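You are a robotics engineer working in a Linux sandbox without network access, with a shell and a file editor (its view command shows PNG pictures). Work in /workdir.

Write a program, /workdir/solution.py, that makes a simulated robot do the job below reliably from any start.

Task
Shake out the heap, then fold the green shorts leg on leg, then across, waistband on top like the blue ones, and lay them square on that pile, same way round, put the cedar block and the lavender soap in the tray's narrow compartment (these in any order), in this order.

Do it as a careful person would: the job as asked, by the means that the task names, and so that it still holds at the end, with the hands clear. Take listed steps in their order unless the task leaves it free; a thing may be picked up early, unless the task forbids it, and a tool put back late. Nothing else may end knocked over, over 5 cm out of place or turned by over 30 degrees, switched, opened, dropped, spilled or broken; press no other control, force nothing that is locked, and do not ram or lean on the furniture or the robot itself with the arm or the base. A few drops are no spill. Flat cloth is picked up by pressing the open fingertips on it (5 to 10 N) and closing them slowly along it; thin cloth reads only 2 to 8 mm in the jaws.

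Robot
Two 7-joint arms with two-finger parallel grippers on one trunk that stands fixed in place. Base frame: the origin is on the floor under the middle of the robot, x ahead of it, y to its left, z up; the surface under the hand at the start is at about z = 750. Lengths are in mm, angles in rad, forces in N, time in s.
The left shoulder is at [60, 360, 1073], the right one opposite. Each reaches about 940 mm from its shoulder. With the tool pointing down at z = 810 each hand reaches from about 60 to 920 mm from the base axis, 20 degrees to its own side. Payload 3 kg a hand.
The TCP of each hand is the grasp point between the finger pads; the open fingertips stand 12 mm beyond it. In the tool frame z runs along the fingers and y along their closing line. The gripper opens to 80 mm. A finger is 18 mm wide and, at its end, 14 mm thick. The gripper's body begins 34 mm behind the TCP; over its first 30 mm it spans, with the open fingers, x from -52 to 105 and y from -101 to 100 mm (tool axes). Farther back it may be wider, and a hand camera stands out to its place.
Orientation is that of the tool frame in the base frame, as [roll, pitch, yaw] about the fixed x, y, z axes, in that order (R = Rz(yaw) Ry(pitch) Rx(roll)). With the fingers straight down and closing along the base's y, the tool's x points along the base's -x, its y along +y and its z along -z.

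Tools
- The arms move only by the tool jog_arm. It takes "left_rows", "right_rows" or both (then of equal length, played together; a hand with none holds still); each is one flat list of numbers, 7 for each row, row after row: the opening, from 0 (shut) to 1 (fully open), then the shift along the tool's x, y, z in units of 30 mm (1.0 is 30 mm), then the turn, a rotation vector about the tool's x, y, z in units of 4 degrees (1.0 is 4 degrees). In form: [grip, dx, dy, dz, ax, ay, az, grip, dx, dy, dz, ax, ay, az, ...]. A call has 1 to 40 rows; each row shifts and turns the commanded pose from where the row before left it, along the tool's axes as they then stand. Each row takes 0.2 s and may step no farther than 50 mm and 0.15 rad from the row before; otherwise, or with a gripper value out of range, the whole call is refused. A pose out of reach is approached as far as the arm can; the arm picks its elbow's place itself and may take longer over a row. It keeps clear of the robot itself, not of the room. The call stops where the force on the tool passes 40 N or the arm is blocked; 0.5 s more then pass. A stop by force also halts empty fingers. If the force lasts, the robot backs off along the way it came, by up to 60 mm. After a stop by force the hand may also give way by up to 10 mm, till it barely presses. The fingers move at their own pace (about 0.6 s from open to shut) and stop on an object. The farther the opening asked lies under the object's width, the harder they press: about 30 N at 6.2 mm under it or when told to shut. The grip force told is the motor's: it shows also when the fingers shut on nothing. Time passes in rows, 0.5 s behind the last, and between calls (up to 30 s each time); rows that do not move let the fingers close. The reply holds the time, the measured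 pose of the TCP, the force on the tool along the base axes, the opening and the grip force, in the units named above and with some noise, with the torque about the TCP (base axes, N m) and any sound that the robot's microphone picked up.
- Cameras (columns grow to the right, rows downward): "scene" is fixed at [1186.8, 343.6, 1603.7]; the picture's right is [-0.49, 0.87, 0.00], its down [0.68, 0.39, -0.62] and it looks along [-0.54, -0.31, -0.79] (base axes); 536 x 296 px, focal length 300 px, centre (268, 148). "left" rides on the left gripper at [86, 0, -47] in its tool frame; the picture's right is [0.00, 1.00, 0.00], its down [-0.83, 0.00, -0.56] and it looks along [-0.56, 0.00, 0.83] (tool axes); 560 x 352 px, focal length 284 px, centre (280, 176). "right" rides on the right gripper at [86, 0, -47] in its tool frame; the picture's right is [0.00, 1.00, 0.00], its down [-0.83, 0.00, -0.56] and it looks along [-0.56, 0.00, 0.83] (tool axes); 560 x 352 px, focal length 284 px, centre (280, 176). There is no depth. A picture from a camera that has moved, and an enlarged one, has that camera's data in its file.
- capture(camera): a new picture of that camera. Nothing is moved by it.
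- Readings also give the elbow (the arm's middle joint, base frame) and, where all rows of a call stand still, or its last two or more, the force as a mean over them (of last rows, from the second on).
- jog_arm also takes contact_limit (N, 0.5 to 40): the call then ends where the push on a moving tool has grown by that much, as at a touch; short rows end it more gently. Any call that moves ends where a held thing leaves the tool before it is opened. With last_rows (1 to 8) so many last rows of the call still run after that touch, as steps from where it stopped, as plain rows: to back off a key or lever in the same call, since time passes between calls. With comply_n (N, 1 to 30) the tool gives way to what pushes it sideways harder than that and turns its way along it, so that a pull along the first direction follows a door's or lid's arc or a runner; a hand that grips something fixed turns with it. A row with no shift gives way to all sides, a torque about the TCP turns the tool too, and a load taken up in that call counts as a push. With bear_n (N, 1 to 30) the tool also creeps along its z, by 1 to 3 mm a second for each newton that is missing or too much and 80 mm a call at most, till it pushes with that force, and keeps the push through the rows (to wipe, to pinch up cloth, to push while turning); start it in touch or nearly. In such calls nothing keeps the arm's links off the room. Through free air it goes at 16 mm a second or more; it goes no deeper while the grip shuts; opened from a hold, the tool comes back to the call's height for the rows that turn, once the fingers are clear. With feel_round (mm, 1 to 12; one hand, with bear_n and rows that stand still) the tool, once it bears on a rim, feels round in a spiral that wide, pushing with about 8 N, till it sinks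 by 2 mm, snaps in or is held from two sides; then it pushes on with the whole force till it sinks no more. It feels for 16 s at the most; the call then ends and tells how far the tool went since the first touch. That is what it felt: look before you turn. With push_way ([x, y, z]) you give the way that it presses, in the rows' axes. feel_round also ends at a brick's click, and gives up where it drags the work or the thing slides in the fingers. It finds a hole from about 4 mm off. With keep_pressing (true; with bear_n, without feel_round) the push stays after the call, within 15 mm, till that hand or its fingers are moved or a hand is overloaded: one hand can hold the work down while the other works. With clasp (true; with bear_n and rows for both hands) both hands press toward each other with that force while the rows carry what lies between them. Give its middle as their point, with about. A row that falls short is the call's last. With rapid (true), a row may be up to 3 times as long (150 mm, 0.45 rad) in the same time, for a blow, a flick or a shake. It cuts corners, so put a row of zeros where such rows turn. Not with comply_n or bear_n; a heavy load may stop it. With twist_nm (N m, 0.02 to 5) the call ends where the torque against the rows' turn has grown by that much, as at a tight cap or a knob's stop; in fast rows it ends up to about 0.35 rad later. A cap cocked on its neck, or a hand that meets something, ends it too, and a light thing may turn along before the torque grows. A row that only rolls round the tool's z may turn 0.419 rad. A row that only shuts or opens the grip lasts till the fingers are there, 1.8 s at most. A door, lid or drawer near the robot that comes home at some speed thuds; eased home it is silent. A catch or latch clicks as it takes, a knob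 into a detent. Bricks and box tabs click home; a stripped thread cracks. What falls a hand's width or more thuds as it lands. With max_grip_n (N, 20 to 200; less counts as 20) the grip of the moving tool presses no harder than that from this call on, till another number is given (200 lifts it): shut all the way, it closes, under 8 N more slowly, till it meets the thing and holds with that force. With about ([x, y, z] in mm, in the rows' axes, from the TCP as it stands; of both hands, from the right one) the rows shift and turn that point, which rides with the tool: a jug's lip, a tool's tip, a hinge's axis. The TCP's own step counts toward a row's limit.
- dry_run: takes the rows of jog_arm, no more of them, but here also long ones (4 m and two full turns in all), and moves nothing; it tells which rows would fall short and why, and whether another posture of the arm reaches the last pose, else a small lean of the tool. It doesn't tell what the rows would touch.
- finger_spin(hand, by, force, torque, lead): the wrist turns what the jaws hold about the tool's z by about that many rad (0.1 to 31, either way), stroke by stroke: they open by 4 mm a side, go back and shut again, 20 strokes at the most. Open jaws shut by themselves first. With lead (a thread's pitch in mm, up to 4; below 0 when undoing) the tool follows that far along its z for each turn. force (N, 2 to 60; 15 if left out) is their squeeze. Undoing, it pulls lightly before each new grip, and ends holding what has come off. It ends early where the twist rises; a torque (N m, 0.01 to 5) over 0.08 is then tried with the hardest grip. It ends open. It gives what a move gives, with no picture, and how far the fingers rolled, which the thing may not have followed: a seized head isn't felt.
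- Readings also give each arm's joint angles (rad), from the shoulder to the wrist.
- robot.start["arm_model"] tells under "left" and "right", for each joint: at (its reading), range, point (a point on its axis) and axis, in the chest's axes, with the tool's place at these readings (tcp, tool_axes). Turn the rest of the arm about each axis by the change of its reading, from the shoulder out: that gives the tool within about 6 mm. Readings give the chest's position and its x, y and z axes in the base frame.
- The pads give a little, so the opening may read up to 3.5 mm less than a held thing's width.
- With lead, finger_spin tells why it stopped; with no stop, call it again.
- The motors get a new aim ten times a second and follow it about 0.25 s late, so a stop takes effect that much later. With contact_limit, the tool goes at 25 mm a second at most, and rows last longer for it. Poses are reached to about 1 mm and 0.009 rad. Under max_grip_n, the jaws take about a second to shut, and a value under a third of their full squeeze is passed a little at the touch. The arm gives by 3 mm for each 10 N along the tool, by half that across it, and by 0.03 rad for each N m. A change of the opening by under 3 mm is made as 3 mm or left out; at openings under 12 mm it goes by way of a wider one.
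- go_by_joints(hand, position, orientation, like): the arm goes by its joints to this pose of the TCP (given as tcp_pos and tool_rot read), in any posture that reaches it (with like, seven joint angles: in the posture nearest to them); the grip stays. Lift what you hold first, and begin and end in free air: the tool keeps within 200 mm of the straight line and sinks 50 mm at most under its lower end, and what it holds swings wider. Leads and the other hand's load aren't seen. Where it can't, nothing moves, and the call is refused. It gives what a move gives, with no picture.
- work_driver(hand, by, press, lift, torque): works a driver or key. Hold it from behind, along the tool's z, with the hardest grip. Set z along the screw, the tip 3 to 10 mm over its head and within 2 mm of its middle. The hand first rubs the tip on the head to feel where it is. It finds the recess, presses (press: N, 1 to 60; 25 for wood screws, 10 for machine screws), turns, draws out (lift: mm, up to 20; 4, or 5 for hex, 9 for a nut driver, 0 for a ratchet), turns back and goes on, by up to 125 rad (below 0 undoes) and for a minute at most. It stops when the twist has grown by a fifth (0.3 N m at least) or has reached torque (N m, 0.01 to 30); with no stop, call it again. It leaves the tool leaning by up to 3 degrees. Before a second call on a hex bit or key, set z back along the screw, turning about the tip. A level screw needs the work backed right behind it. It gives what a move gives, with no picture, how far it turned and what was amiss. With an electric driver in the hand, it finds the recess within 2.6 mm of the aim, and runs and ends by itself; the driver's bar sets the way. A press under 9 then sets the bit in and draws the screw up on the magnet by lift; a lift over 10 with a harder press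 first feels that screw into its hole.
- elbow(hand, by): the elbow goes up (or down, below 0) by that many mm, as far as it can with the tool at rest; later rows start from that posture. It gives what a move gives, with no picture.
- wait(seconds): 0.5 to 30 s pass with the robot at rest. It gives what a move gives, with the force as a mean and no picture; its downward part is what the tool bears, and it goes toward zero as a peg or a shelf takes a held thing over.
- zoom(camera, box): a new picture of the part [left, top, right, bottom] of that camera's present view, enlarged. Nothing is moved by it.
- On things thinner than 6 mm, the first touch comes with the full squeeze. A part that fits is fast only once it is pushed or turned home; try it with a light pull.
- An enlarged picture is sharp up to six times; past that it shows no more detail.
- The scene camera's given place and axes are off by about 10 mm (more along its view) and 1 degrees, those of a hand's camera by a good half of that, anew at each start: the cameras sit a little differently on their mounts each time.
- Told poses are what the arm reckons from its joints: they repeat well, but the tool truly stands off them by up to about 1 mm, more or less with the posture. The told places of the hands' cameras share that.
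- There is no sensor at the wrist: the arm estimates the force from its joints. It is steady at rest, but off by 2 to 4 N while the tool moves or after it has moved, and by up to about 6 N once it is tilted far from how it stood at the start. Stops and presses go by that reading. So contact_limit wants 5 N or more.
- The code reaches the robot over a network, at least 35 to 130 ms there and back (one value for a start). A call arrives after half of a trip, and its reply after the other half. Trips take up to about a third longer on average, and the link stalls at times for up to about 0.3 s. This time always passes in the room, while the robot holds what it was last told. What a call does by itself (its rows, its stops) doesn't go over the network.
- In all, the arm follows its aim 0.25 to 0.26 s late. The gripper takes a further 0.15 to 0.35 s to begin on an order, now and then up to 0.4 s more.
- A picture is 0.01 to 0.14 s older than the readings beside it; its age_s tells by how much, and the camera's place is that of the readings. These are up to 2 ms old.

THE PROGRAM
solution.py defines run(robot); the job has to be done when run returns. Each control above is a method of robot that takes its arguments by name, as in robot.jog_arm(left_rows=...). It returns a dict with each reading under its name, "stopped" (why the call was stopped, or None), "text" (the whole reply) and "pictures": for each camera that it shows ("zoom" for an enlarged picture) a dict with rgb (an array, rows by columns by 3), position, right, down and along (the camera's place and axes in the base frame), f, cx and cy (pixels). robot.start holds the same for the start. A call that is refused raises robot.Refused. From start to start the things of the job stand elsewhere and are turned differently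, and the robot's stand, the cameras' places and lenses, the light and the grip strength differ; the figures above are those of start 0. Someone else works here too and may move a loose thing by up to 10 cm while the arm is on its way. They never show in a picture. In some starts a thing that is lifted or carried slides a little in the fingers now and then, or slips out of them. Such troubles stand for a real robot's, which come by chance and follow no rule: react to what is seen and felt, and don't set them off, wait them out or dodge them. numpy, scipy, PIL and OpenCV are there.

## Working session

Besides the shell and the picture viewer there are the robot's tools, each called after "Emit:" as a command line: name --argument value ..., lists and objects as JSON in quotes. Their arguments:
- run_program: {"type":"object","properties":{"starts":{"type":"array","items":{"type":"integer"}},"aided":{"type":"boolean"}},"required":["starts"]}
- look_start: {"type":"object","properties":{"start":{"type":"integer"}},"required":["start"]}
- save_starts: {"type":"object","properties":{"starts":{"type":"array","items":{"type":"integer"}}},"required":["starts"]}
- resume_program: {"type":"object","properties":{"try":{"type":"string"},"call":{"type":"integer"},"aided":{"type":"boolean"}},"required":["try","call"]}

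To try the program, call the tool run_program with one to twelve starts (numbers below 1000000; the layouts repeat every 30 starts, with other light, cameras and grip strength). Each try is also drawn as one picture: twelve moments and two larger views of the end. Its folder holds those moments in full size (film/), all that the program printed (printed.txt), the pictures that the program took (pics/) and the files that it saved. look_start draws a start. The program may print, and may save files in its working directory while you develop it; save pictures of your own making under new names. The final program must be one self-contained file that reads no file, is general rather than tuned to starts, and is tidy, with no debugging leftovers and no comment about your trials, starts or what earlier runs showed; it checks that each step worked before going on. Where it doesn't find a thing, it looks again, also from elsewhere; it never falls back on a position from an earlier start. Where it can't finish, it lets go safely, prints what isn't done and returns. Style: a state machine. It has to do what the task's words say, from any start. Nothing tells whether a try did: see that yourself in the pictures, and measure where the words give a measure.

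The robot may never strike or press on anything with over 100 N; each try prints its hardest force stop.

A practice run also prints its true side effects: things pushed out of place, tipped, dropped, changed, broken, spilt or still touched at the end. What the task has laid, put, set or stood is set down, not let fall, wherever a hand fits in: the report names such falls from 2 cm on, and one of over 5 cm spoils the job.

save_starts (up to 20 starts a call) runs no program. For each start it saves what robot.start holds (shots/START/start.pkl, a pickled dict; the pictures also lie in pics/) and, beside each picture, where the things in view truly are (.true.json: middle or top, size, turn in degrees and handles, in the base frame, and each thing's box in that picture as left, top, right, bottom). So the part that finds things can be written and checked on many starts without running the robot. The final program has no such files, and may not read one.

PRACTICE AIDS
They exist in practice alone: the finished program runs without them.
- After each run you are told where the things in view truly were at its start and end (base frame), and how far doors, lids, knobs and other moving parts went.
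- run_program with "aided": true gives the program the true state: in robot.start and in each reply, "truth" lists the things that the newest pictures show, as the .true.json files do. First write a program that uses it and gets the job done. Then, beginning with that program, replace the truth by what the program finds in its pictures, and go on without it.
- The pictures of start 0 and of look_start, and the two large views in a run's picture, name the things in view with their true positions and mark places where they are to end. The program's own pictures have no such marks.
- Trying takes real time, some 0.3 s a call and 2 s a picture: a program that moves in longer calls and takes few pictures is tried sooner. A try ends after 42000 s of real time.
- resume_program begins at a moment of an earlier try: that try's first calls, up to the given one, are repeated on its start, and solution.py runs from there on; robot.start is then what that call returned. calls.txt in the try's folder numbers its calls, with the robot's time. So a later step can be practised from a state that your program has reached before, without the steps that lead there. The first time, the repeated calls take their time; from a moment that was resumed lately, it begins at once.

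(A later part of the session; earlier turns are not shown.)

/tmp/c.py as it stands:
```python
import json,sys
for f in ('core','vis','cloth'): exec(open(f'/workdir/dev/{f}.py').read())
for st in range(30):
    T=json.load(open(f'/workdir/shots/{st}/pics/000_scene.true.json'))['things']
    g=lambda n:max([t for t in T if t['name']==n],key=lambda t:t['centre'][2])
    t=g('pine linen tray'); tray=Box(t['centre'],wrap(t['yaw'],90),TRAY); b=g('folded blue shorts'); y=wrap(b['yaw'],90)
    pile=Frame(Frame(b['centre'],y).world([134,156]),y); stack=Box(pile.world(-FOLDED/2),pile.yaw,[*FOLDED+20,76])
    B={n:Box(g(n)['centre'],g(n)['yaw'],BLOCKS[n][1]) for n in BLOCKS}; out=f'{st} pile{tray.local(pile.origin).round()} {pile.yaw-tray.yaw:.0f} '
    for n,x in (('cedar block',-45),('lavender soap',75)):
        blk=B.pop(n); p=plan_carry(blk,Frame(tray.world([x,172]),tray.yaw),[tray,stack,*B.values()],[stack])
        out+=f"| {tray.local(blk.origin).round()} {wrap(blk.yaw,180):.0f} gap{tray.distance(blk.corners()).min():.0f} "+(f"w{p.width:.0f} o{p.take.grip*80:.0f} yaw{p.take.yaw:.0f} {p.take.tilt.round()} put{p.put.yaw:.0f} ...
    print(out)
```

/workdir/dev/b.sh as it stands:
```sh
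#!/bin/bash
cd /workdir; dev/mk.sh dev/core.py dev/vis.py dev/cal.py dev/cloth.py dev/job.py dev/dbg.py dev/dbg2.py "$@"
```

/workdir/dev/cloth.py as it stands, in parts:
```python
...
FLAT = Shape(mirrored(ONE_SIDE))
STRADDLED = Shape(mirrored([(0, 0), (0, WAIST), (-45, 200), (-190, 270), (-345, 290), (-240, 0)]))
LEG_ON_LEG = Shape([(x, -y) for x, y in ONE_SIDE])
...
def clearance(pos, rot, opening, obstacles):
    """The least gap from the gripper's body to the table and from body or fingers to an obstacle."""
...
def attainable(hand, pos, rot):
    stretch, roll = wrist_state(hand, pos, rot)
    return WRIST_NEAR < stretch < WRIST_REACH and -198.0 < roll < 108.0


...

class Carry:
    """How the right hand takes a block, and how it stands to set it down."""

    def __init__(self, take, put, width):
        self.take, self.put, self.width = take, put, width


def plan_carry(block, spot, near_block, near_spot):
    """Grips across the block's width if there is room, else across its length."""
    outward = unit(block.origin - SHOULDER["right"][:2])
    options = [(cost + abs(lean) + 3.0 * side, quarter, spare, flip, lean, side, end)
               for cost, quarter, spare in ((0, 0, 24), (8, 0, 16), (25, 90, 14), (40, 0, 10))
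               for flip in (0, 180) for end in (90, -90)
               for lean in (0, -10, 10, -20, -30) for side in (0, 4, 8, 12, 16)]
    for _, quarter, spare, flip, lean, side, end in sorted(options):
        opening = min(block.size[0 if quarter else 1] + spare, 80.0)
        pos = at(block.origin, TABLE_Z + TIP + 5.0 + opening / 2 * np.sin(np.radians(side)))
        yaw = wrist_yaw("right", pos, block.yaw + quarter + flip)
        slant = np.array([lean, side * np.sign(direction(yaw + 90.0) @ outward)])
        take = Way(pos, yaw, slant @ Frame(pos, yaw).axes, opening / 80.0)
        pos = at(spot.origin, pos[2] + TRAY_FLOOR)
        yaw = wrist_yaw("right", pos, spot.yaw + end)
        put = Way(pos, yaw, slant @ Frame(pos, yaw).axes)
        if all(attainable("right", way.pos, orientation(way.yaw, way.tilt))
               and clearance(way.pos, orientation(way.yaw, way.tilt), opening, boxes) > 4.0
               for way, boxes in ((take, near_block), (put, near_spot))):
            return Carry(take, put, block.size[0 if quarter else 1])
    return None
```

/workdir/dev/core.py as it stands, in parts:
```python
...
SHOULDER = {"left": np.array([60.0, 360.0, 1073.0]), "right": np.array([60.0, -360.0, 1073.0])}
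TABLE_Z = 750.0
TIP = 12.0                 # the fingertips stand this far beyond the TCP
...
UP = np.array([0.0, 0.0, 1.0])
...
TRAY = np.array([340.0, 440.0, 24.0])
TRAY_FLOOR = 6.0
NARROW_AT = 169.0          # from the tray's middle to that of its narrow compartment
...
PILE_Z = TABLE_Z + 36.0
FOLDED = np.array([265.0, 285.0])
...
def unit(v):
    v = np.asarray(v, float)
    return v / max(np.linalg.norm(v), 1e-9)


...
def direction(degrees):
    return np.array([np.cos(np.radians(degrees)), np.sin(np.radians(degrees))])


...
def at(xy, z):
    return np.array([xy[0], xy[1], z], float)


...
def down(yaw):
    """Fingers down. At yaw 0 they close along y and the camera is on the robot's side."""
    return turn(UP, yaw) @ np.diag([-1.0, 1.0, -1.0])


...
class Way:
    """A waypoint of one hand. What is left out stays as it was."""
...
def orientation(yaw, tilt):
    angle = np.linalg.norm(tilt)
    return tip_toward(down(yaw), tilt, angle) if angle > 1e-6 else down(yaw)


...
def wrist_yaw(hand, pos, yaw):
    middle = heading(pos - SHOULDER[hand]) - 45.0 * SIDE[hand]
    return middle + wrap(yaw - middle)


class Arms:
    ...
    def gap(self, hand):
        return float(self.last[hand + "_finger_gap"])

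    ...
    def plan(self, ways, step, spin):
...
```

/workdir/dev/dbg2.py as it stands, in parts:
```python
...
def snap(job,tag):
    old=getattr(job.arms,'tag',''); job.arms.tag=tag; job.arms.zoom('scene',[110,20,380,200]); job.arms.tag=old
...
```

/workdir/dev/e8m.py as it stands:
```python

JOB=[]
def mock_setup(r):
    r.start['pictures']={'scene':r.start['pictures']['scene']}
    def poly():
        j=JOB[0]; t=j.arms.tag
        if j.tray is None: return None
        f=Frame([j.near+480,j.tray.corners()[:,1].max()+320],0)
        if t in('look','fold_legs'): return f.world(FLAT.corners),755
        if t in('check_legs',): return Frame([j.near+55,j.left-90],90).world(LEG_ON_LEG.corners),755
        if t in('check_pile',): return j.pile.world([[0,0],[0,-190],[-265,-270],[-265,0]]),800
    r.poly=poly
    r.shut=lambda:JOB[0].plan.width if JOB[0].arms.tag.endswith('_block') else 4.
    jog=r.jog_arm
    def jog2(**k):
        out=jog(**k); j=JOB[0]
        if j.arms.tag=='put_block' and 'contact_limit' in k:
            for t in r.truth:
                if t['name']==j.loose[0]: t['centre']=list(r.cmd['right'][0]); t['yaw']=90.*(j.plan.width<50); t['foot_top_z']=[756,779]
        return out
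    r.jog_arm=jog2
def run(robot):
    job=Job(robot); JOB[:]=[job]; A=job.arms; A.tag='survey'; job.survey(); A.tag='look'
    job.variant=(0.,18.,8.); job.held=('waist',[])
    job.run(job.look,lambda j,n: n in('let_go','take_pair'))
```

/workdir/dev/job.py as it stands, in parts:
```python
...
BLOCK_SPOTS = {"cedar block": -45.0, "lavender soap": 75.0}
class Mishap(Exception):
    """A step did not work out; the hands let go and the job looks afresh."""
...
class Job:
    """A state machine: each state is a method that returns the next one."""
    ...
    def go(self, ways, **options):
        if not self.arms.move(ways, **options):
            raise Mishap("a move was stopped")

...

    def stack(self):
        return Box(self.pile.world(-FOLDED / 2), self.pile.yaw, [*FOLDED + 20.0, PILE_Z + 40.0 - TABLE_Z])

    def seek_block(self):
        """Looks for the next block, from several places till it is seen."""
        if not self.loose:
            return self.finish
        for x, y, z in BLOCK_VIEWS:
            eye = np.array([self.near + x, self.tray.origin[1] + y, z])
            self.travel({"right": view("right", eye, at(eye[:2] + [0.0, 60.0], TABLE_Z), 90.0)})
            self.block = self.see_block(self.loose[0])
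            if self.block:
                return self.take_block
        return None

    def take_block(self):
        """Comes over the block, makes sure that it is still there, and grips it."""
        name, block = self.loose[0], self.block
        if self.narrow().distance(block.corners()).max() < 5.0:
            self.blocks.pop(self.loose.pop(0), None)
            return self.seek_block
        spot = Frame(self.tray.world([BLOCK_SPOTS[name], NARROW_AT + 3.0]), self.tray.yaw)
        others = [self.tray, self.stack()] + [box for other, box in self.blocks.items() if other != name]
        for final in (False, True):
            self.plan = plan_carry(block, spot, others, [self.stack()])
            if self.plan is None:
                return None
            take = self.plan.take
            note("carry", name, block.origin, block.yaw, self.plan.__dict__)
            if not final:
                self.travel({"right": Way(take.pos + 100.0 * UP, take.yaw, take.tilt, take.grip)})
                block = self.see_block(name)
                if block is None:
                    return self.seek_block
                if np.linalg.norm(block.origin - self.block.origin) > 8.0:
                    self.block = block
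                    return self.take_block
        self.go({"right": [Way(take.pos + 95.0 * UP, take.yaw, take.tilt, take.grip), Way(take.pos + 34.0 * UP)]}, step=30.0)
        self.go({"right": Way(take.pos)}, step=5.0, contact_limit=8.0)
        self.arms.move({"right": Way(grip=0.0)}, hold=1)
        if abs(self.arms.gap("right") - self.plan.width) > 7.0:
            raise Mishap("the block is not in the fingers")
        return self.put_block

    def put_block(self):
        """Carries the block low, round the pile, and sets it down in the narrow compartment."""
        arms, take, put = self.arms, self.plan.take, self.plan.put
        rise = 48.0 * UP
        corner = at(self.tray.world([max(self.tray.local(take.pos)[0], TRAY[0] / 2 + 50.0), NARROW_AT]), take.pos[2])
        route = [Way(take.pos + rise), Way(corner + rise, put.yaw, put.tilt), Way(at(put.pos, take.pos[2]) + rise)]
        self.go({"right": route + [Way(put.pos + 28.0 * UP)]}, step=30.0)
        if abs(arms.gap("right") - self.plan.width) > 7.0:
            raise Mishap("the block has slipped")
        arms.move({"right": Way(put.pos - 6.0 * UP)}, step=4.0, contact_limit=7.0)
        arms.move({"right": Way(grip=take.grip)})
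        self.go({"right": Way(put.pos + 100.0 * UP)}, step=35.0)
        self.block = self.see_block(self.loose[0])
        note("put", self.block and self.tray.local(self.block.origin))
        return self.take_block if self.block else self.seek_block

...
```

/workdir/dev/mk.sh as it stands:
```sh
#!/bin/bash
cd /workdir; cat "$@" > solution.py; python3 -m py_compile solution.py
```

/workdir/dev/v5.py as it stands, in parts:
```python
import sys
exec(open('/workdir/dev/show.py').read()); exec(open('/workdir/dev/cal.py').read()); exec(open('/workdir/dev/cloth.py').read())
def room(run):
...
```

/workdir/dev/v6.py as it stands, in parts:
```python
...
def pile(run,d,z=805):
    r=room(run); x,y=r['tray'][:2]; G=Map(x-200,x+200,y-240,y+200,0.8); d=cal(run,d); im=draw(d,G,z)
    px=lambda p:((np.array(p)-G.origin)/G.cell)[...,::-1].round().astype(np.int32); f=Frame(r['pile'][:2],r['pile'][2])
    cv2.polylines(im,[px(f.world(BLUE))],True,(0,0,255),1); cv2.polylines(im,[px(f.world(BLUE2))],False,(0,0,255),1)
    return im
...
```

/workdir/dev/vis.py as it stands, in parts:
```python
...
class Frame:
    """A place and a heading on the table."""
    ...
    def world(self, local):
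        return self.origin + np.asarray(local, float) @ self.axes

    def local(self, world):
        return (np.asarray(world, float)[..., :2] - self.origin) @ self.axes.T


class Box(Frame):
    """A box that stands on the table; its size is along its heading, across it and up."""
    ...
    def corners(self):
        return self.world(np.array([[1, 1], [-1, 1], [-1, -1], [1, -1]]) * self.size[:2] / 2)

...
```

```bash
cd /workdir && python3 - <<'E'
import re
s=open('dev/cloth.py').read()
a=s.index('class Carry:')
s=s[:a]+'''class Carry:
    """How the right hand takes a block, and how it stands to set it down."""

    def __init__(self, take, put, width):
        self.take, self.put, self.width = take, put, width


def plan_carry(block, spot, floor, near_block, near_spot):
    """Grips across the block's width if there is room, else across its length; the block stays level."""
    outward = unit(block.origin - SHOULDER["right"][:2])
    options = [(cost + abs(lean) + 3.0 * side + 2.0 * abs(off), quarter, spare, flip + off, lean, side, end)
               for cost, quarter, spare in ((0, 0, 24), (8, 0, 16), (25, 90, 14), (40, 0, 10))
               for flip in (0, 180) for off in (0, -10, 10) for end in (90, -90)
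               for lean in (0, -10, 10, -20, -30) for side in (0, 4, 8, 12, 16)]
    for _, quarter, spare, flip, lean, side, end in sorted(options):
        opening = min(block.size[0 if quarter else 1] + spare, 80.0)
        pos = at(block.origin, TABLE_Z + TIP + 5.0 + opening / 2 * np.sin(np.radians(side)))
        yaw = wrist_yaw("right", pos, block.yaw + quarter + flip)
        slant = np.array([lean, side * np.sign(direction(yaw + 90.0) @ outward)])
        take = Way(pos, yaw, slant @ Frame(pos, yaw).axes, opening / 80.0)
        pos = at(spot.origin, pos[2] + floor)
        yaw = wrist_yaw("right", pos, spot.yaw + end)
        put = Way(pos, yaw, slant @ Frame(pos, yaw).axes)
        if all(attainable("right", way.pos, orientation(way.yaw, way.tilt))
               and clearance(way.pos, orientation(way.yaw, way.tilt), opening, boxes) > 4.0
               for way, boxes in ((take, near_block), (put, near_spot))):
            return Carry(take, put, block.size[0 if quarter else 1])
    return None
'''
open('dev/cloth.py','w').write(s)
s=open('/tmp/c.py').read().replace("tray.yaw),[tray,stack","tray.yaw),6,[tray,stack")
open('/tmp/c.py','w').write(s)
E
time python3 /tmp/c.py | grep -n 'NONE\|^6 \|^10 \|^19 \|^22 '; cat runs/011_start1/log.txt | grep -i 'carry\|stow' | cut -c1-250 | head -40
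```

```text
7:6 pile[132. 113.] 1 | [218. 197.] -82 gap25 w40 o56 yaw98 [  4. -30.] put90 [ -0. -30.]| [250.  53.] -70 gap49 w66 o80 yaw190 [20.  3.] put90 [ -0. -20.]
11:10 pile[132. 113.] 1 | [256. 219.] -54 gap52 w40 o64 yaw126 [ 12. -16.] put90 [ -0. -20.]| [231.  84.] 53 gap24 w42 o66 yaw43 [-15. -14.] put90 [ -0. -20.]
20:19 pile[135. 111.] 0 | [247. 222.] 72 gap49 w40 o64 yaw-98 [ 3. 20.] put88 [ -1. -20.]| [244.  40.] -70 gap42 w66 o80 yaw190 [20.  3.] put88 [ -1. -20.]
23:22 pile[133. 113.] 1 | [231. 146.] 54 gap25 w40 o64 yaw54 [ -2. -23.] put88 [ 11. -20.]| [228.  30.] 53 gap22 w66 o80 yaw-27 [-14.  16.] put88 [ -9. -20.]
[31 266.3s 457r] stow L(455 192 1262) g80.2 f(-1 0 0) R(721 -176 999) g79.4 f(-1 -0 -1) | 539 -417 791 / 567 -466 797 / 701 -298 797 / 649 -336 820 / 541 -217 792 0.25 839.0 
[32] capture right stow
  # carry cedar block [ 778.5 -204.7] 67.582 {'take': Way([ 778. -205.  767.],68,[-4. -9.],0.7), 'put': Way([ 511. -187.  773.],90,[ -0. -10.],None)}
[33 267.9s 459r] stow L(456 193 1261) g80.2 f(-0 -1 -0) R(770 -140 913) g55.5 f(-0 0 -1) | 539 -417 791 / 567 -466 797 / 701 -298 797 / 649 -336 820 / 541 -217 792 0.25 839.0 
[34] capture right stow
[35 270.0s 462r] stow L(456 193 1261) g80.2 f(-1 -0 1) R(779 -207 793) g55.5 f(-2 -1 1) | 539 -417 791 / 567 -466 797 / 701 -298 797 / 649 -336 820 / 541 -217 792 0.25 839.0 
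[36 271.8s 464r] stow L(456 193 1261) g80.2 f(-1 -1 1) R(779 -207 764) g55.5 f(-1 0 -0) | 539 -417 791 / 567 -466 797 / 701 -298 797 / 649 -336 820 / 541 -217 792 0.25 839.0 
[37 273.6s 467r] stow L(456 193 1261) g80.2 f(-1 -0 1) R(779 -207 764) g39.9 f(-1 0 -0) | 539 -417 791 / 567 -466 797 / 701 -298 797 / 649 -336 820 / 541 -217 792 0.25 839.0 
[38 277.1s 483r] stow L(455 192 1261) g80.2 f(-1 -0 0) R(512 -187 802) g39.9 f(-1 -1 -2) | 539 -417 791 / 567 -466 797 / 701 -298 797 / 649 -336 820 / 541 -217 792 0.25 839.0 
[40 279.8s 505r] stow L(456 193 1261) g80.2 f(-1 0 0) R(512 -188 771) g39.9 f(-0 1 -0) | 539 -417 791 / 567 -466 797 / 701 -298 797 / 649 -336 820 / 541 -217 792 0.25 839.0 stopped in row 9 (right hand): the force on the tool changed by as much as wa
[41 281.0s 507r] stow L(456 193 1261) g80.2 f(-1 0 0) R(512 -188 771) g55.9 f(0 1 -1) | 539 -417 791 / 567 -466 797 / 701 -298 797 / 649 -336 820 / 541 -217 792 0.25 839.0 
[42 282.2s 509r] stow L(456 192 1261) g80.2 f(-0 0 1) R(511 -188 873) g55.9 f(0 -0 -0) | 539 -417 791 / 567 -466 797 / 701 -298 797 / 649 -336 820 / 541 -217 792 0.25 839.0 
[43] capture right stow
[44 283.7s 511r] stow L(456 192 1262) g80.2 f(-0 -1 1) R(719 -178 1003) g80.2 f(0 0 0) | 539 -417 791 / 567 -466 797 / 701 -298 797 / 649 -336 820 / 541 -217 792 0.25 839.0 
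[45] capture right stow
  # carry lavender soap [ 783.1 -305.2] 85.854 {'take': Way([ 783. -305.  767.],176,[10. -1.],1.0), 'put': Way([ 631. -187.  773.],90,[ -0. -10.],None)}
[46 286.4s 514r] stow L(456 192 1261) g80.2 f(-0 1 1) R(718 -301 917) g80.2 f(-2 0 -0) | 539 -417 791 / 567 -466 797 / 701 -298 797 / 649 -336 820 / 541 -217 792 0.25 839.0 
[47] capture right stow
[48 288.8s 517r] stow L(456 192 1261) g80.2 f(-0 -0 0) R(783 -308 797) g80.2 f(-1 1 1) | 539 -417 791 / 567 -466 797 / 701 -298 797 / 649 -336 820 / 541 -217 792 0.25 839.0 
[49 290.6s 519r] stow L(456 192 1261) g80.2 f(-1 0 -0) R(782 -308 767) g80.2 f(0 -1 1) | 539 -417 791 / 567 -466 797 / 701 -298 797 / 649 -336 820 / 541 -217 792 0.25 839.0 
[50 292.5s 522r] stow L(456 192 1261) g80.2 f(-1 0 -0) R(782 -307 767) g66.1 f(1 -0 1) | 539 -417 791 / 567 -466 797 / 701 -298 797 / 649 -336 820 / 541 -217 792 0.25 839.0 
[51 296.4s 533r] stow L(456 192 1261) g80.2 f(-0 0 0) R(631 -188 804) g66.1 f(0 -0 -2) | 539 -417 791 / 567 -466 797 / 701 -297 797 / 649 -336 820 / 541 -217 791 0.25 839.0 
[53 299.1s 564r] stow L(456 192 1261) g80.2 f(-1 0 1) R(631 -186 776) g66.1 f(-2 2 2) | 539 -417 791 / 567 -466 797 / 700 -292 799 / 649 -330 822 / 541 -214 785 0.25 840.0 stopped in row 9 (right hand): the force on the tool changed by as much as was
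[54 300.3s 578r] stow L(456 192 1261) g80.2 f(-1 0 1) R(631 -188 775) g80.2 f(-2 -1 -0) | 539 -417 791 / 567 -466 797 / 700 -292 799 / 649 -330 822 / 539 -217 785 0.25 839.0 
[55 301.5s 591r] stow L(456 192 1261) g80.2 f(-0 0 2) R(631 -188 872) g80.2 f(-2 -1 -1) | 539 -417 791 / 567 -466 797 / 700 -292 799 / 649 -330 822 / 539 -215 787 0.25 840.0 
[56] capture right stow
real	0m2.345s
user	0m2.507s
sys	0m0.038s
```

```bash
cd /workdir && python3 - <<'E'
s=open('dev/cloth.py').read()
s=s.replace("for lean in (0, -10, 10, -20, -30) for side","for lean in (0, -10, 10, -20, -25, -30) for side")
s=s.replace("        pos = at(spot.origin, pos[2] + floor)\n","        pos = at(spot.world([0.0, 10.0 if quarter else 1.0]), pos[2] + floor)\n")
open('dev/cloth.py','w').write(s)
s=open('dev/job.py').read()
a=s.index('    def stack(self):'); b=s.index('    def seek_block')
s=s[:a]+'''    def stack(self, height):
        return Box(self.pile.world(-FOLDED / 2), self.pile.yaw, [*FOLDED + 20.0, PILE_Z + height - TABLE_Z])

    def plan_block(self, name, block):
        """To the narrow compartment, or to the open table first where no one grip serves both ends."""
        others = [self.tray, self.stack(40.0)] + [box for other, box in self.blocks.items() if other != name]
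        spot = Frame(self.tray.world([BLOCK_SPOTS[name], NARROW_AT]), self.tray.yaw)
        clear = Frame(self.tray.world([150.0, TRAY[1] / 2 + 150.0]), self.tray.yaw)
        return (plan_carry(block, spot, TRAY_FLOOR, others, [self.stack(48.0)])
                or plan_carry(block, clear, 0.0, others, others))

'''+s[b:]
s=s.replace('''        spot = Frame(self.tray.world([BLOCK_SPOTS[name], NARROW_AT + 3.0]), self.tray.yaw)
        others = [self.tray, self.stack()] + [box for other, box in self.blocks.items() if other != name]
''','')
s=s.replace("self.plan = plan_carry(block, spot, others, [self.stack()])","self.plan = self.plan_block(name, block)")
a=s.index('        rise = 48.0 * UP'); b=s.index('        if abs(arms.gap("right") - self.plan.width) > 7.0:\n            raise Mishap("the block has slipped")')
s=s[:a]+'''        height = take.pos[2] + 48.0
        start, end = self.tray.local(take.pos), self.tray.local(put.pos)
        beside = max(start[1], end[1], TRAY[1] / 2 + 30.0)
        route = [Way(at(take.pos, height)), Way(at(self.tray.world([start[0], beside]), height)),
                 Way(at(self.tray.world([end[0], beside]), height), put.yaw, put.tilt), Way(at(put.pos, height))]
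        self.go({"right": route + [Way(put.pos + 28.0 * UP)]}, step=30.0)
'''+s[b:]
open('dev/job.py','w').write(s)
s=open('/tmp/c.py').read().replace("172]","169]").replace("B.values()],[stack])","B.values()],[Box(stack.origin,stack.yaw,[*FOLDED+20,84])])")
open('/tmp/c.py','w').write(s)
E
python3 /tmp/c.py | cut -c1-170 | awk 'NR%3==0 || /NONE/'
cat > dev/e10.py <<'E'

LIMIT=210
_shake=Job.shake
def shake(self,hands,stroke,times):
    _shake(self,hands,stroke,times)
    if self.arms.tag in('spread',): snap(self,'hang')
Job.shake=shake
def run(robot):
    job=Job(robot); job.run(job.survey)
E
dev/b.sh dev/e8m.py && NEAR=15 python3 dev/mock.py 1 23 28 22 && grep -c . /tmp/mock/log.txt && grep '#' /tmp/mock/log.txt | cut -c1-200
```

```text
2 pile[133. 113.] 1 | [223. 259.] -85 gap36 w40 o64 yaw-85 [-2. 20.] put89 [ -0. -20.]| [227.  91.] -61 gap23 w66 o80 yaw29 [-16. -13.] put89 [  4. -20.]
5 pile[135. 112.] 0 | [248. 201.] -86 gap58 w40 o64 yaw-86 [-1. 20.] put91 [  0. -20.]| [224.  48.] -72 gap24 w66 o80 yaw198 [0. 0.] put-89 [0. 0.]
8 pile[133. 114.] 1 | [239. 230.] -80 gap54 w40 o64 yaw-80 [-3. 20.] put92 [  1. -20.]| [227.  89.] -82 gap33 w66 o80 yaw188 [20.  3.] put92 [  1. -20.]
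11 pile[132. 114.] 1 | [251. 201.] 68 gap48 w70 o80 yaw158 [19. -7.] put91 [  0. -20.]| [255.  53.] -84 gap61 w42 o66 yaw-84 [-2. 20.] put91 [  0. -20.]
14 pile[132. 113.] 1 | [247. 233.] 78 gap50 w70 o80 yaw-12 [0. 0.] put-89 [0. 0.]| [241. 122.] 86 gap47 w66 o80 yaw176 [20. -1.] put91 [  0. -20.]
17 pile[132. 113.] 1 | [237. 200.] -75 gap40 w40 o64 yaw-75 [-5. 19.] put90 [  0. -20.]| [219. 106.] 79 gap22 w66 o80 yaw-11 [-20.   4.] put90 [ -0. -20.]
20 pile[132. 113.] 1 | [234. 209.] -74 gap39 w40 o64 yaw-74 [-6. 19.] put89 [ -0. -20.]| [265.  84.] 57 gap59 w42 o66 yaw57 [ -8. -19.] put89 [  4. -20.]
23 pile[133. 113.] 1 | [256. 208.] -75 gap60 w40 o64 yaw105 [ 13. -17.] put89 [  8. -20.]| [250.  43.] 79 gap54 w66 o80 yaw169 [20. -4.] put89 [ -0. -20.]
26 pile[132. 113.] 1 | [234. 175.] -90 gap44 w40 o64 yaw90 [ -0. -20.] put90 [ -0. -20.]| [228.  73.] 79 gap31 w66 o80 yaw169 [20. -4.] put90 [ -0. -20.]
29 pile[132. 113.] 1 | [233. 174.] 71 gap33 w40 o64 yaw71 [ -3. -20.] put89 [  4. -20.]| [229.  72.] -89 gap37 w66 o80 yaw181 [20.  0.] put89 [ -0. -20.]
call 12 NEAR -29 [array([790., 186., 837.]), array([480., 187., 838.])] 2 9 [ 493.  256. 1137.] [ 480.  186. 1098.]
call 13 NEAR -19 [array([790., 186., 837.]), array([480., 187., 773.])] 2 9 [ 493.  256. 1137.] [ 480.  186. 1080.]
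call 14 NEAR 13 [array([790., 186., 837.]), array([480., 187., 773.])] 3 9 [ 564.  239. 1106.] [ 480.  186. 1033.]
call 15 NEAR -14 [array([790., 186., 837.]), array([479., 186., 812.])] 2 9 [ 493.  256. 1137.] [ 479.  186. 1072.]
call 16 NEAR -23 [array([790., 186., 774.]), array([479., 186., 774.])] 2 9 [ 498.  255. 1111.] [ 479.  186. 1062.]
call 17 NEAR -19 [array([790., 186., 774.]), array([479., 186., 774.])] 2 9 [ 501.  254. 1090.] [ 479.  186. 1034.]
call 18 NEAR -26 [array([ 740.,  374., 1100.]), array([ 740.,   63., 1100.])] 2 9 [ 496.  255. 1125.] [ 479.  186. 1080.]
call 20 WRIST 0.09
call 21 WRIST 0.09
call 26 WRIST 0.16
call 27 WRIST 0.16
call 30 WRIST 0.01
call 31 WRIST 0.01
call 32 WRIST 0.14
clock 94.20000000000002 calls 61
call 12 NEAR -24 [array([835., 137., 839.]), array([528., 136., 837.])] 3 9 [ 565.  212. 1081.] [ 528.  136. 1097.]
call 13 NEAR -26 [array([835., 137., 839.]), array([528., 136., 772.])] 3 9 [ 565.  212. 1081.] [ 528.  136. 1079.]
call 14 NEAR -13 [array([835., 137., 839.]), array([528., 136., 772.])] 3 9 [ 565.  212. 1081.] [ 528.  136. 1032.]
call 15 NEAR -25 [array([835., 137., 839.]), array([528., 136., 812.])] 3 9 [ 565.  212. 1081.] [ 528.  136. 1072.]
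call 16 NEAR -26 [array([832., 137., 775.]), array([528., 136., 774.])] 3 9 [ 566.  211. 1066.] [ 528.  136. 1067.]
call 17 NEAR -26 [array([832., 137., 775.]), array([528., 136., 774.])] 3 9 [ 567.  210. 1028.] [ 528.  136. 1034.]
call 18 NEAR -18 [array([ 788.,  324., 1100.]), array([ 788.,   14., 1100.])] 3 9 [ 582.  210. 1045.] [ 528.  136. 1057.]
call 20 WRIST 0.17
call 21 WRIST 0.17
call 30 WRIST 0.07
call 31 WRIST 0.07
call 32 WRIST 0.09
call 33 WRIST 0.2
clock 89.40000000000003 calls 60
call 12 NEAR -31 [array([786., 195., 837.]), array([476., 196., 837.])] 2 9 [ 490.  260. 1141.] [ 477.  196. 1097.]
call 13 NEAR -20 [array([786., 195., 837.]), array([476., 196., 772.])] 2 9 [ 490.  260. 1141.] [ 477.  196. 1079.]
call 14 NEAR 13 [array([786., 195., 837.]), array([476., 196., 772.])] 3 9 [ 560.  244. 1108.] [ 477.  196. 1032.]
call 15 NEAR -15 [array([786., 195., 837.]), array([477., 196., 812.])] 2 9 [ 490.  260. 1141.] [ 477.  196. 1072.]
call 16 NEAR -25 [array([786., 195., 774.]), array([477., 196., 774.])] 2 9 [ 495.  259. 1116.] [ 477.  196. 1062.]
call 17 NEAR -21 [array([786., 195., 774.]), array([477., 196., 774.])] 2 9 [ 498.  258. 1094.] [ 477.  196. 1034.]
call 18 NEAR -27 [array([ 738.,  376., 1100.]), array([ 738.,   67., 1100.])] 2 9 [ 493.  260. 1129.] [ 477.  196. 1080.]
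call 20 WRIST 0.09
call 21 WRIST 0.09
call 26 WRIST 0.16
call 27 WRIST 0.16
call 30 WRIST 0.07
call 31 WRIST 0.14
call 32 WRIST 0.15
call 33 WRIST 0.22
call 52 WRIST 0.23
call 53 WRIST 0.23
clock 90.80000000000003 calls 60
call 12 NEAR -31 [array([788., 194., 837.]), array([479., 195., 837.])] 2 9 [ 492.  260. 1139.] [ 480.  195. 1097.]
call 13 NEAR -21 [array([788., 194., 837.]), array([479., 195., 772.])] 2 9 [ 492.  260. 1139.] [ 480.  195. 1080.]
call 14 NEAR 12 [array([788., 194., 837.]), array([479., 195., 772.])] 3 9 [ 562.  245. 1108.] [ 480.  195. 1032.]
call 15 NEAR -15 [array([788., 194., 837.]), array([480., 195., 812.])] 2 9 [ 492.  260. 1139.] [ 480.  195. 1072.]
call 16 NEAR -25 [array([788., 194., 774.]), array([480., 195., 774.])] 2 9 [ 496.  259. 1114.] [ 480.  195. 1062.]
call 17 NEAR -21 [array([788., 194., 774.]), array([480., 195., 774.])] 2 9 [ 500.  259. 1093.] [ 480.  195. 1034.]
call 18 NEAR -28 [array([ 740.,  374., 1100.]), array([ 740.,   66., 1100.])] 2 9 [ 494.  260. 1127.] [ 480.  195. 1080.]
call 20 WRIST 0.09
call 21 WRIST 0.09
call 26 WRIST 0.16
call 27 WRIST 0.16
call 30 WRIST 0.03
call 31 WRIST 0.03
call 32 WRIST 0.18
call 33 WRIST 0.24
clock 91.20000000000003 calls 60
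289
  # flat 1.381 [819.4 185.2] -0.019 219712.0
  # legs {'left': (array([790. , 185.7]), np.float64(-180.01857300004139), array([-0.,  0.])), 'right': (array([479.4, 186. ]), np.float64(-0.018573000041413934), array([ 0., -0.]))}
  # leg on leg 1.313 [394.1 413.2] 90.313 110408.0
  # across 1.242 {'left': np.float64(1.4407475623784525), 'right': np.float64(-262.56624268265296)} {'left': (array([412.1, 160.6]), np.float64(0.31339230403045804), array([0., 0.])), 'right': (array(
  # packet [-265. -269.] [-1.  1.] 61596.0
  # carry cedar block [ 777.8 -205.9] 67.15 {'take': Way([ 778. -206.  769.],67,[ -4. -20.],0.8), 'put': Way([ 510. -185.  775.],90,[  4. -20.],None), 'width': np.float64(40.0)}
  # carry cedar block [ 777.8 -206.2] 66.596 {'take': Way([ 778. -206.  769.],67,[ -4. -20.],0.8), 'put': Way([ 510. -185.  775.],90,[  4. -20.],None), 'width': np.float64(40.0)}
  # put [-45.1 170.5]
  # carry lavender soap [ 780.9 -307.1] 84.066 {'take': Way([ 781. -307.  767.],174,[0. 0.],1.0), 'put': Way([ 630. -176.  773.],-90,[0. 0.],None), 'width': np.float64(66.0)}
  # carry lavender soap [ 780.9 -307.1] 83.926 {'take': Way([ 781. -307.  767.],174,[0. 0.],1.0), 'put': Way([ 630. -176.  773.],-90,[0. 0.],None), 'width': np.float64(66.0)}
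  # put [ 75.  180.2]
  # flat 1.511 [868.2 136.6] -0.0 220264.0
  # legs {'left': (array([838., 137.]), np.float64(-180.0004180371924), array([15., -0.])), 'right': (array([528.2, 136.1]), np.float64(-0.00041803719236099823), array([ 0., -0.]))}
  # leg on leg 1.318 [443.2 363.6] 89.958 110492.0
  # across 1.639 {'left': np.float64(0.9947985565494304), 'right': np.float64(-264.00660103694906)} {'left': (array([460. , 111.2]), np.float64(-0.04214964338073912), array([ 0., -0.])), 'right': (arr
  # packet [-265. -269.] [0.5 1. ] 62014.5
  # carry cedar block [ 845.2 -204.4] 105.055 {'take': Way([ 845. -204.  771.],105,[ 13. -17.],0.8), 'put': Way([ 544. -236.  777.],89,[  8. -20.],None), 'width': np.float64(40.0)}
  # carry cedar block [ 845.4 -204.4] 104.674 {'take': Way([ 845. -204.  771.],105,[ 13. -17.],0.8), 'put': Way([ 544. -236.  777.],89,[  8. -20.],None), 'width': np.float64(40.0)}
  # put [-44.9 169.9]
  # carry lavender soap [ 835.8 -368.3] 78.277 {'take': Way([ 836. -368.  767.],168,[20. -4.],1.0), 'put': Way([ 664. -229.  773.],89,[ -0. -20.],None), 'width': np.float64(66.0)}
  # carry lavender soap [ 836.4 -368.1] 81.272 {'take': Way([ 836. -368.  767.],171,[20. -3.],1.0), 'put': Way([ 664. -229.  773.],89,[ -0. -20.],None), 'width': np.float64(66.0)}
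  # put [ 75.5 178.1]
  # flat 1.616 [816.6 194.6] 0.017 220280.0
  # legs {'left': (array([786., 195.]), np.float64(-179.98255728005796), array([-0., -0.])), 'right': (array([476.6, 195.7]), np.float64(0.017442719942067697), array([0., 0.]))}
  # leg on leg 1.412 [393.4 415.2] 89.968 110596.0
  # across 1.568 {'left': np.float64(1.2979300619019334), 'right': np.float64(-264.7031588635537)} {'left': (array([410. , 162.8]), np.float64(-0.03241493955721353), array([ 0., -0.])), 'right': (arra
  # packet [-265. -269.] [-1.  1.] 61598.25
  # carry cedar block [ 739.9 -138.1] 86.334 {'take': Way([ 740. -138.  767.],186,[20.  2.],1.0), 'put': Way([ 486. -166.  773.],90,[ -0. -20.],None), 'width': np.float64(70.0)}
  # carry cedar block [ 740.  -138.3] 87.34 {'take': Way([ 740. -138.  767.],187,[20.  3.],1.0), 'put': Way([ 486. -166.  773.],90,[ -0. -20.],None), 'width': np.float64(70.0)}
  # put [-45.2 179.7]
  # carry lavender soap [ 773.7 -281.6] 94.695 {'take': Way([ 774. -282.  767.],185,[20.  2.],1.0), 'put': Way([ 606. -166.  773.],90,[ -0. -20.],None), 'width': np.float64(66.0)}
  # carry lavender soap [ 774. -282.] 94.67 {'take': Way([ 774. -282.  767.],185,[20.  2.],1.0), 'put': Way([ 606. -166.  773.],90,[ -0. -20.],None), 'width': np.float64(66.0)}
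  # put [ 74.3 178.2]
  # flat 1.02 [819.6 193.5] -0.005 218512.0
  # legs {'left': (array([788. , 193.8]), np.float64(-180.0054710957389), array([-0.,  0.])), 'right': (array([479.6, 194.9]), np.float64(-0.005471095738897702), array([ 0., -0.]))}
  # leg on leg 0.91 [395.1 413.9] 89.968 109764.0
  # across 0.065 {'left': np.float64(1.0060171511721303), 'right': np.float64(-262.99449749327107)} {'left': (array([412., 160.]), np.float64(-0.03181955147044846), array([ 0., -0.])), 'right': (array
  # packet [-266.6 -269.9] [-0.3  1. ] 61677.0
  # carry cedar block [ 786.7 -213.9] 54.574 {'take': Way([ 787. -214.  769.],65,[ -5. -20.],0.8), 'put': Way([ 512. -181.  775.],88,[  3. -20.],None), 'width': np.float64(40.0)}
  # carry cedar block [ 787.  -213.9] 54.169 {'take': Way([ 787. -214.  774.],54,[ -2. -23.],0.8), 'put': Way([ 512. -181.  780.],88,[ 11. -20.],None), 'width': np.float64(40.0)}
  # put [-44.8 170.4]
  # carry lavender soap [ 780. -327.] 47.894 {'take': Way([ 780. -327.  770.],-32,[-15.  14.],1.0), 'put': Way([ 632. -176.  776.],88,[ -5. -20.],None), 'width': np.float64(66.0)}
  # carry lavender soap [ 779.8 -329.7] 53.492 {'take': Way([ 780. -330.  773.],-27,[-14.  16.],1.0), 'put': Way([ 632. -176.  779.],88,[ -9. -20.],None), 'width': np.float64(66.0)}
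  # put [ 75.1 178.5]
```

```bash
cd /workdir && cat > dev/e10m.py <<'E'

JOB=[]
def mock_setup(r):
    r.start['pictures']={'scene':r.start['pictures']['scene']}
    def poly():
        j=JOB[0]; t=j.arms.tag; n=getattr(j,'count',{}).get('look',0)
        if j.tray is None: return None
        f=Frame([j.near+480,j.tray.corners()[:,1].max()+320],0)
        if t in('take_tail','change_hold','shake_out'): return [[480,-20],[560,60],[600,330],[480,330],[430,80]],755
        if t in('check_legs',): return Frame([j.near+55,j.left-90],90).world(LEG_ON_LEG.corners),755
        if t in('check_pile',): return j.pile.world([[0,0],[0,-190],[-265,-270],[-265,0]]),800
        if n<=1: return [[480,0],[680,30],[700,200],[520,230],[450,120]],755
        if n==2: return f.world([[0,250],[-30,0],[0,-250],[-330,-100],[-300,200]]),755
        if n==3: return Frame(f.world([-380,0]),180).world(STRADDLED.corners),755
        if n==4: return f.world(FLAT.corners),755
    r.poly=poly
    r.shut=lambda:JOB[0].plan.width if JOB[0].arms.tag.endswith('_block') else 4.
def run(robot):
    job=Job(robot); JOB[:]=[job]
    job.run(job.survey,lambda j,n: n in('let_go','fold_legs'))
E
dev/b.sh dev/e10m.py && NEAR=15 python3 dev/mock.py 1 && grep '#\|s [0-9]*r\]' /tmp/mock/log.txt | cut -c1-100 | awk '{t=$4; if ($1=="#") print; else if (t!=last) {print; last=t}}'
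```

```text
call 28 WRIST 0.21
call 32 NEAR 14 [array([567., 341., 916.]), array([547., 118., 916.])] 9 9 [ 633.  280. 1161.] [ 622.  167. 1161.]
call 43 WRIST 0.19
call 51 WRIST 0.15
call 52 WRIST 0.15
call 58 WRIST 0.21
clock 97.0 calls 61
[1 1.8s 0r] survey L(600 215 1152) g80.0 f(0 0 0) R(600 -437 1098) g80.0 f(0 0 0) | 530 158 751 / 55
[10 7.2s 2r] look L(453 190 1264) g80.0 f(0 0 0) R(534 -340 1126) g80.0 f(0 0 0) | 530 158 751 / 550
[12 9.6s 2r] lift_heap L(678 182 837) g76.0 f(0 0 0) R(534 -340 1126) g80.0 f(0 0 0) | 530 158 751 /
[15 15.6s 2r] shake_out L(490 -25 1460) g4.0 f(0 0 0) R(480 -312 995) g80.0 f(0 0 0) | 530 158 751 /
  # length 701.602
[20 21.8s 3r] take_tail L(560 364 1270) g4.0 f(0 0 0) R(486 14 837) g76.0 f(0 0 0) | 530 158 751 / 5
[23 28.2s 3r] spread L(530 430 1340) g4.0 f(0 0 0) R(530 -60 1340) g4.0 f(0 0 0) | 530 158 751 / 550
[30 44.0s 3r] look L(453 190 1264) g80.0 f(0 0 0) R(534 -340 1126) g80.0 f(0 0 0) | 530 158 751 / 55
  # flat 52.609 [490.6 217.1] 176.167 122936.0
  # straddled 24.913 [516.6 206.7] 179.642
[32 45.8s 3r] take_pair L(567 341 916) g76.0 f(0 0 0) R(547 118 916) g76.0 f(0 0 0) | 530 158 751 / 
  # aim left [519.2 384.2] [519.7 382.6] [ 0.7 -0.7]
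  # aim right [493.3  82.7] [492.1  85.5] [0.9 0.5]
[38 53.0s 3r] spread L(530 304 1340) g4.0 f(0 0 0) R(530 66 1340) g4.0 f(0 0 0) | 530 158 751 / 550 
[45 71.2s 4r] look L(670 184 1262) g80.0 f(0 0 0) R(534 -340 1126) g80.0 f(0 0 0) | 530 158 751 / 55
  # flat 40.801 [396.7 181.9] -179.299 145596.0
  # straddled 1.16 [440.4 184.6] -179.883
[47 73.6s 4r] take_pair L(488 337 916) g76.0 f(0 0 0) R(735 -63 916) g76.0 f(0 0 0) | 530 158 751 / 
  # aim left [440. 381.] [439.9 379.1] [ 0.7 -0.7]
  # aim right [ 784. -105.] [ 783.6 -103.6] [-0.8  0.6]
[53 81.0s 4r] spread L(530 430 1340) g4.0 f(0 0 0) R(530 -60 1340) g4.0 f(0 0 0) | 530 158 751 / 550
[60 97.0s 4r] look L(453 190 1264) g80.0 f(0 0 0) R(534 -340 1126) g80.0 f(0 0 0) | 530 158 751 / 55
  # flat 1.297 [820.6 185.7] 0.188 219740.0
```

```bash
cd /workdir && dev/b.sh dev/e10.py
```

```text
(no output)
```

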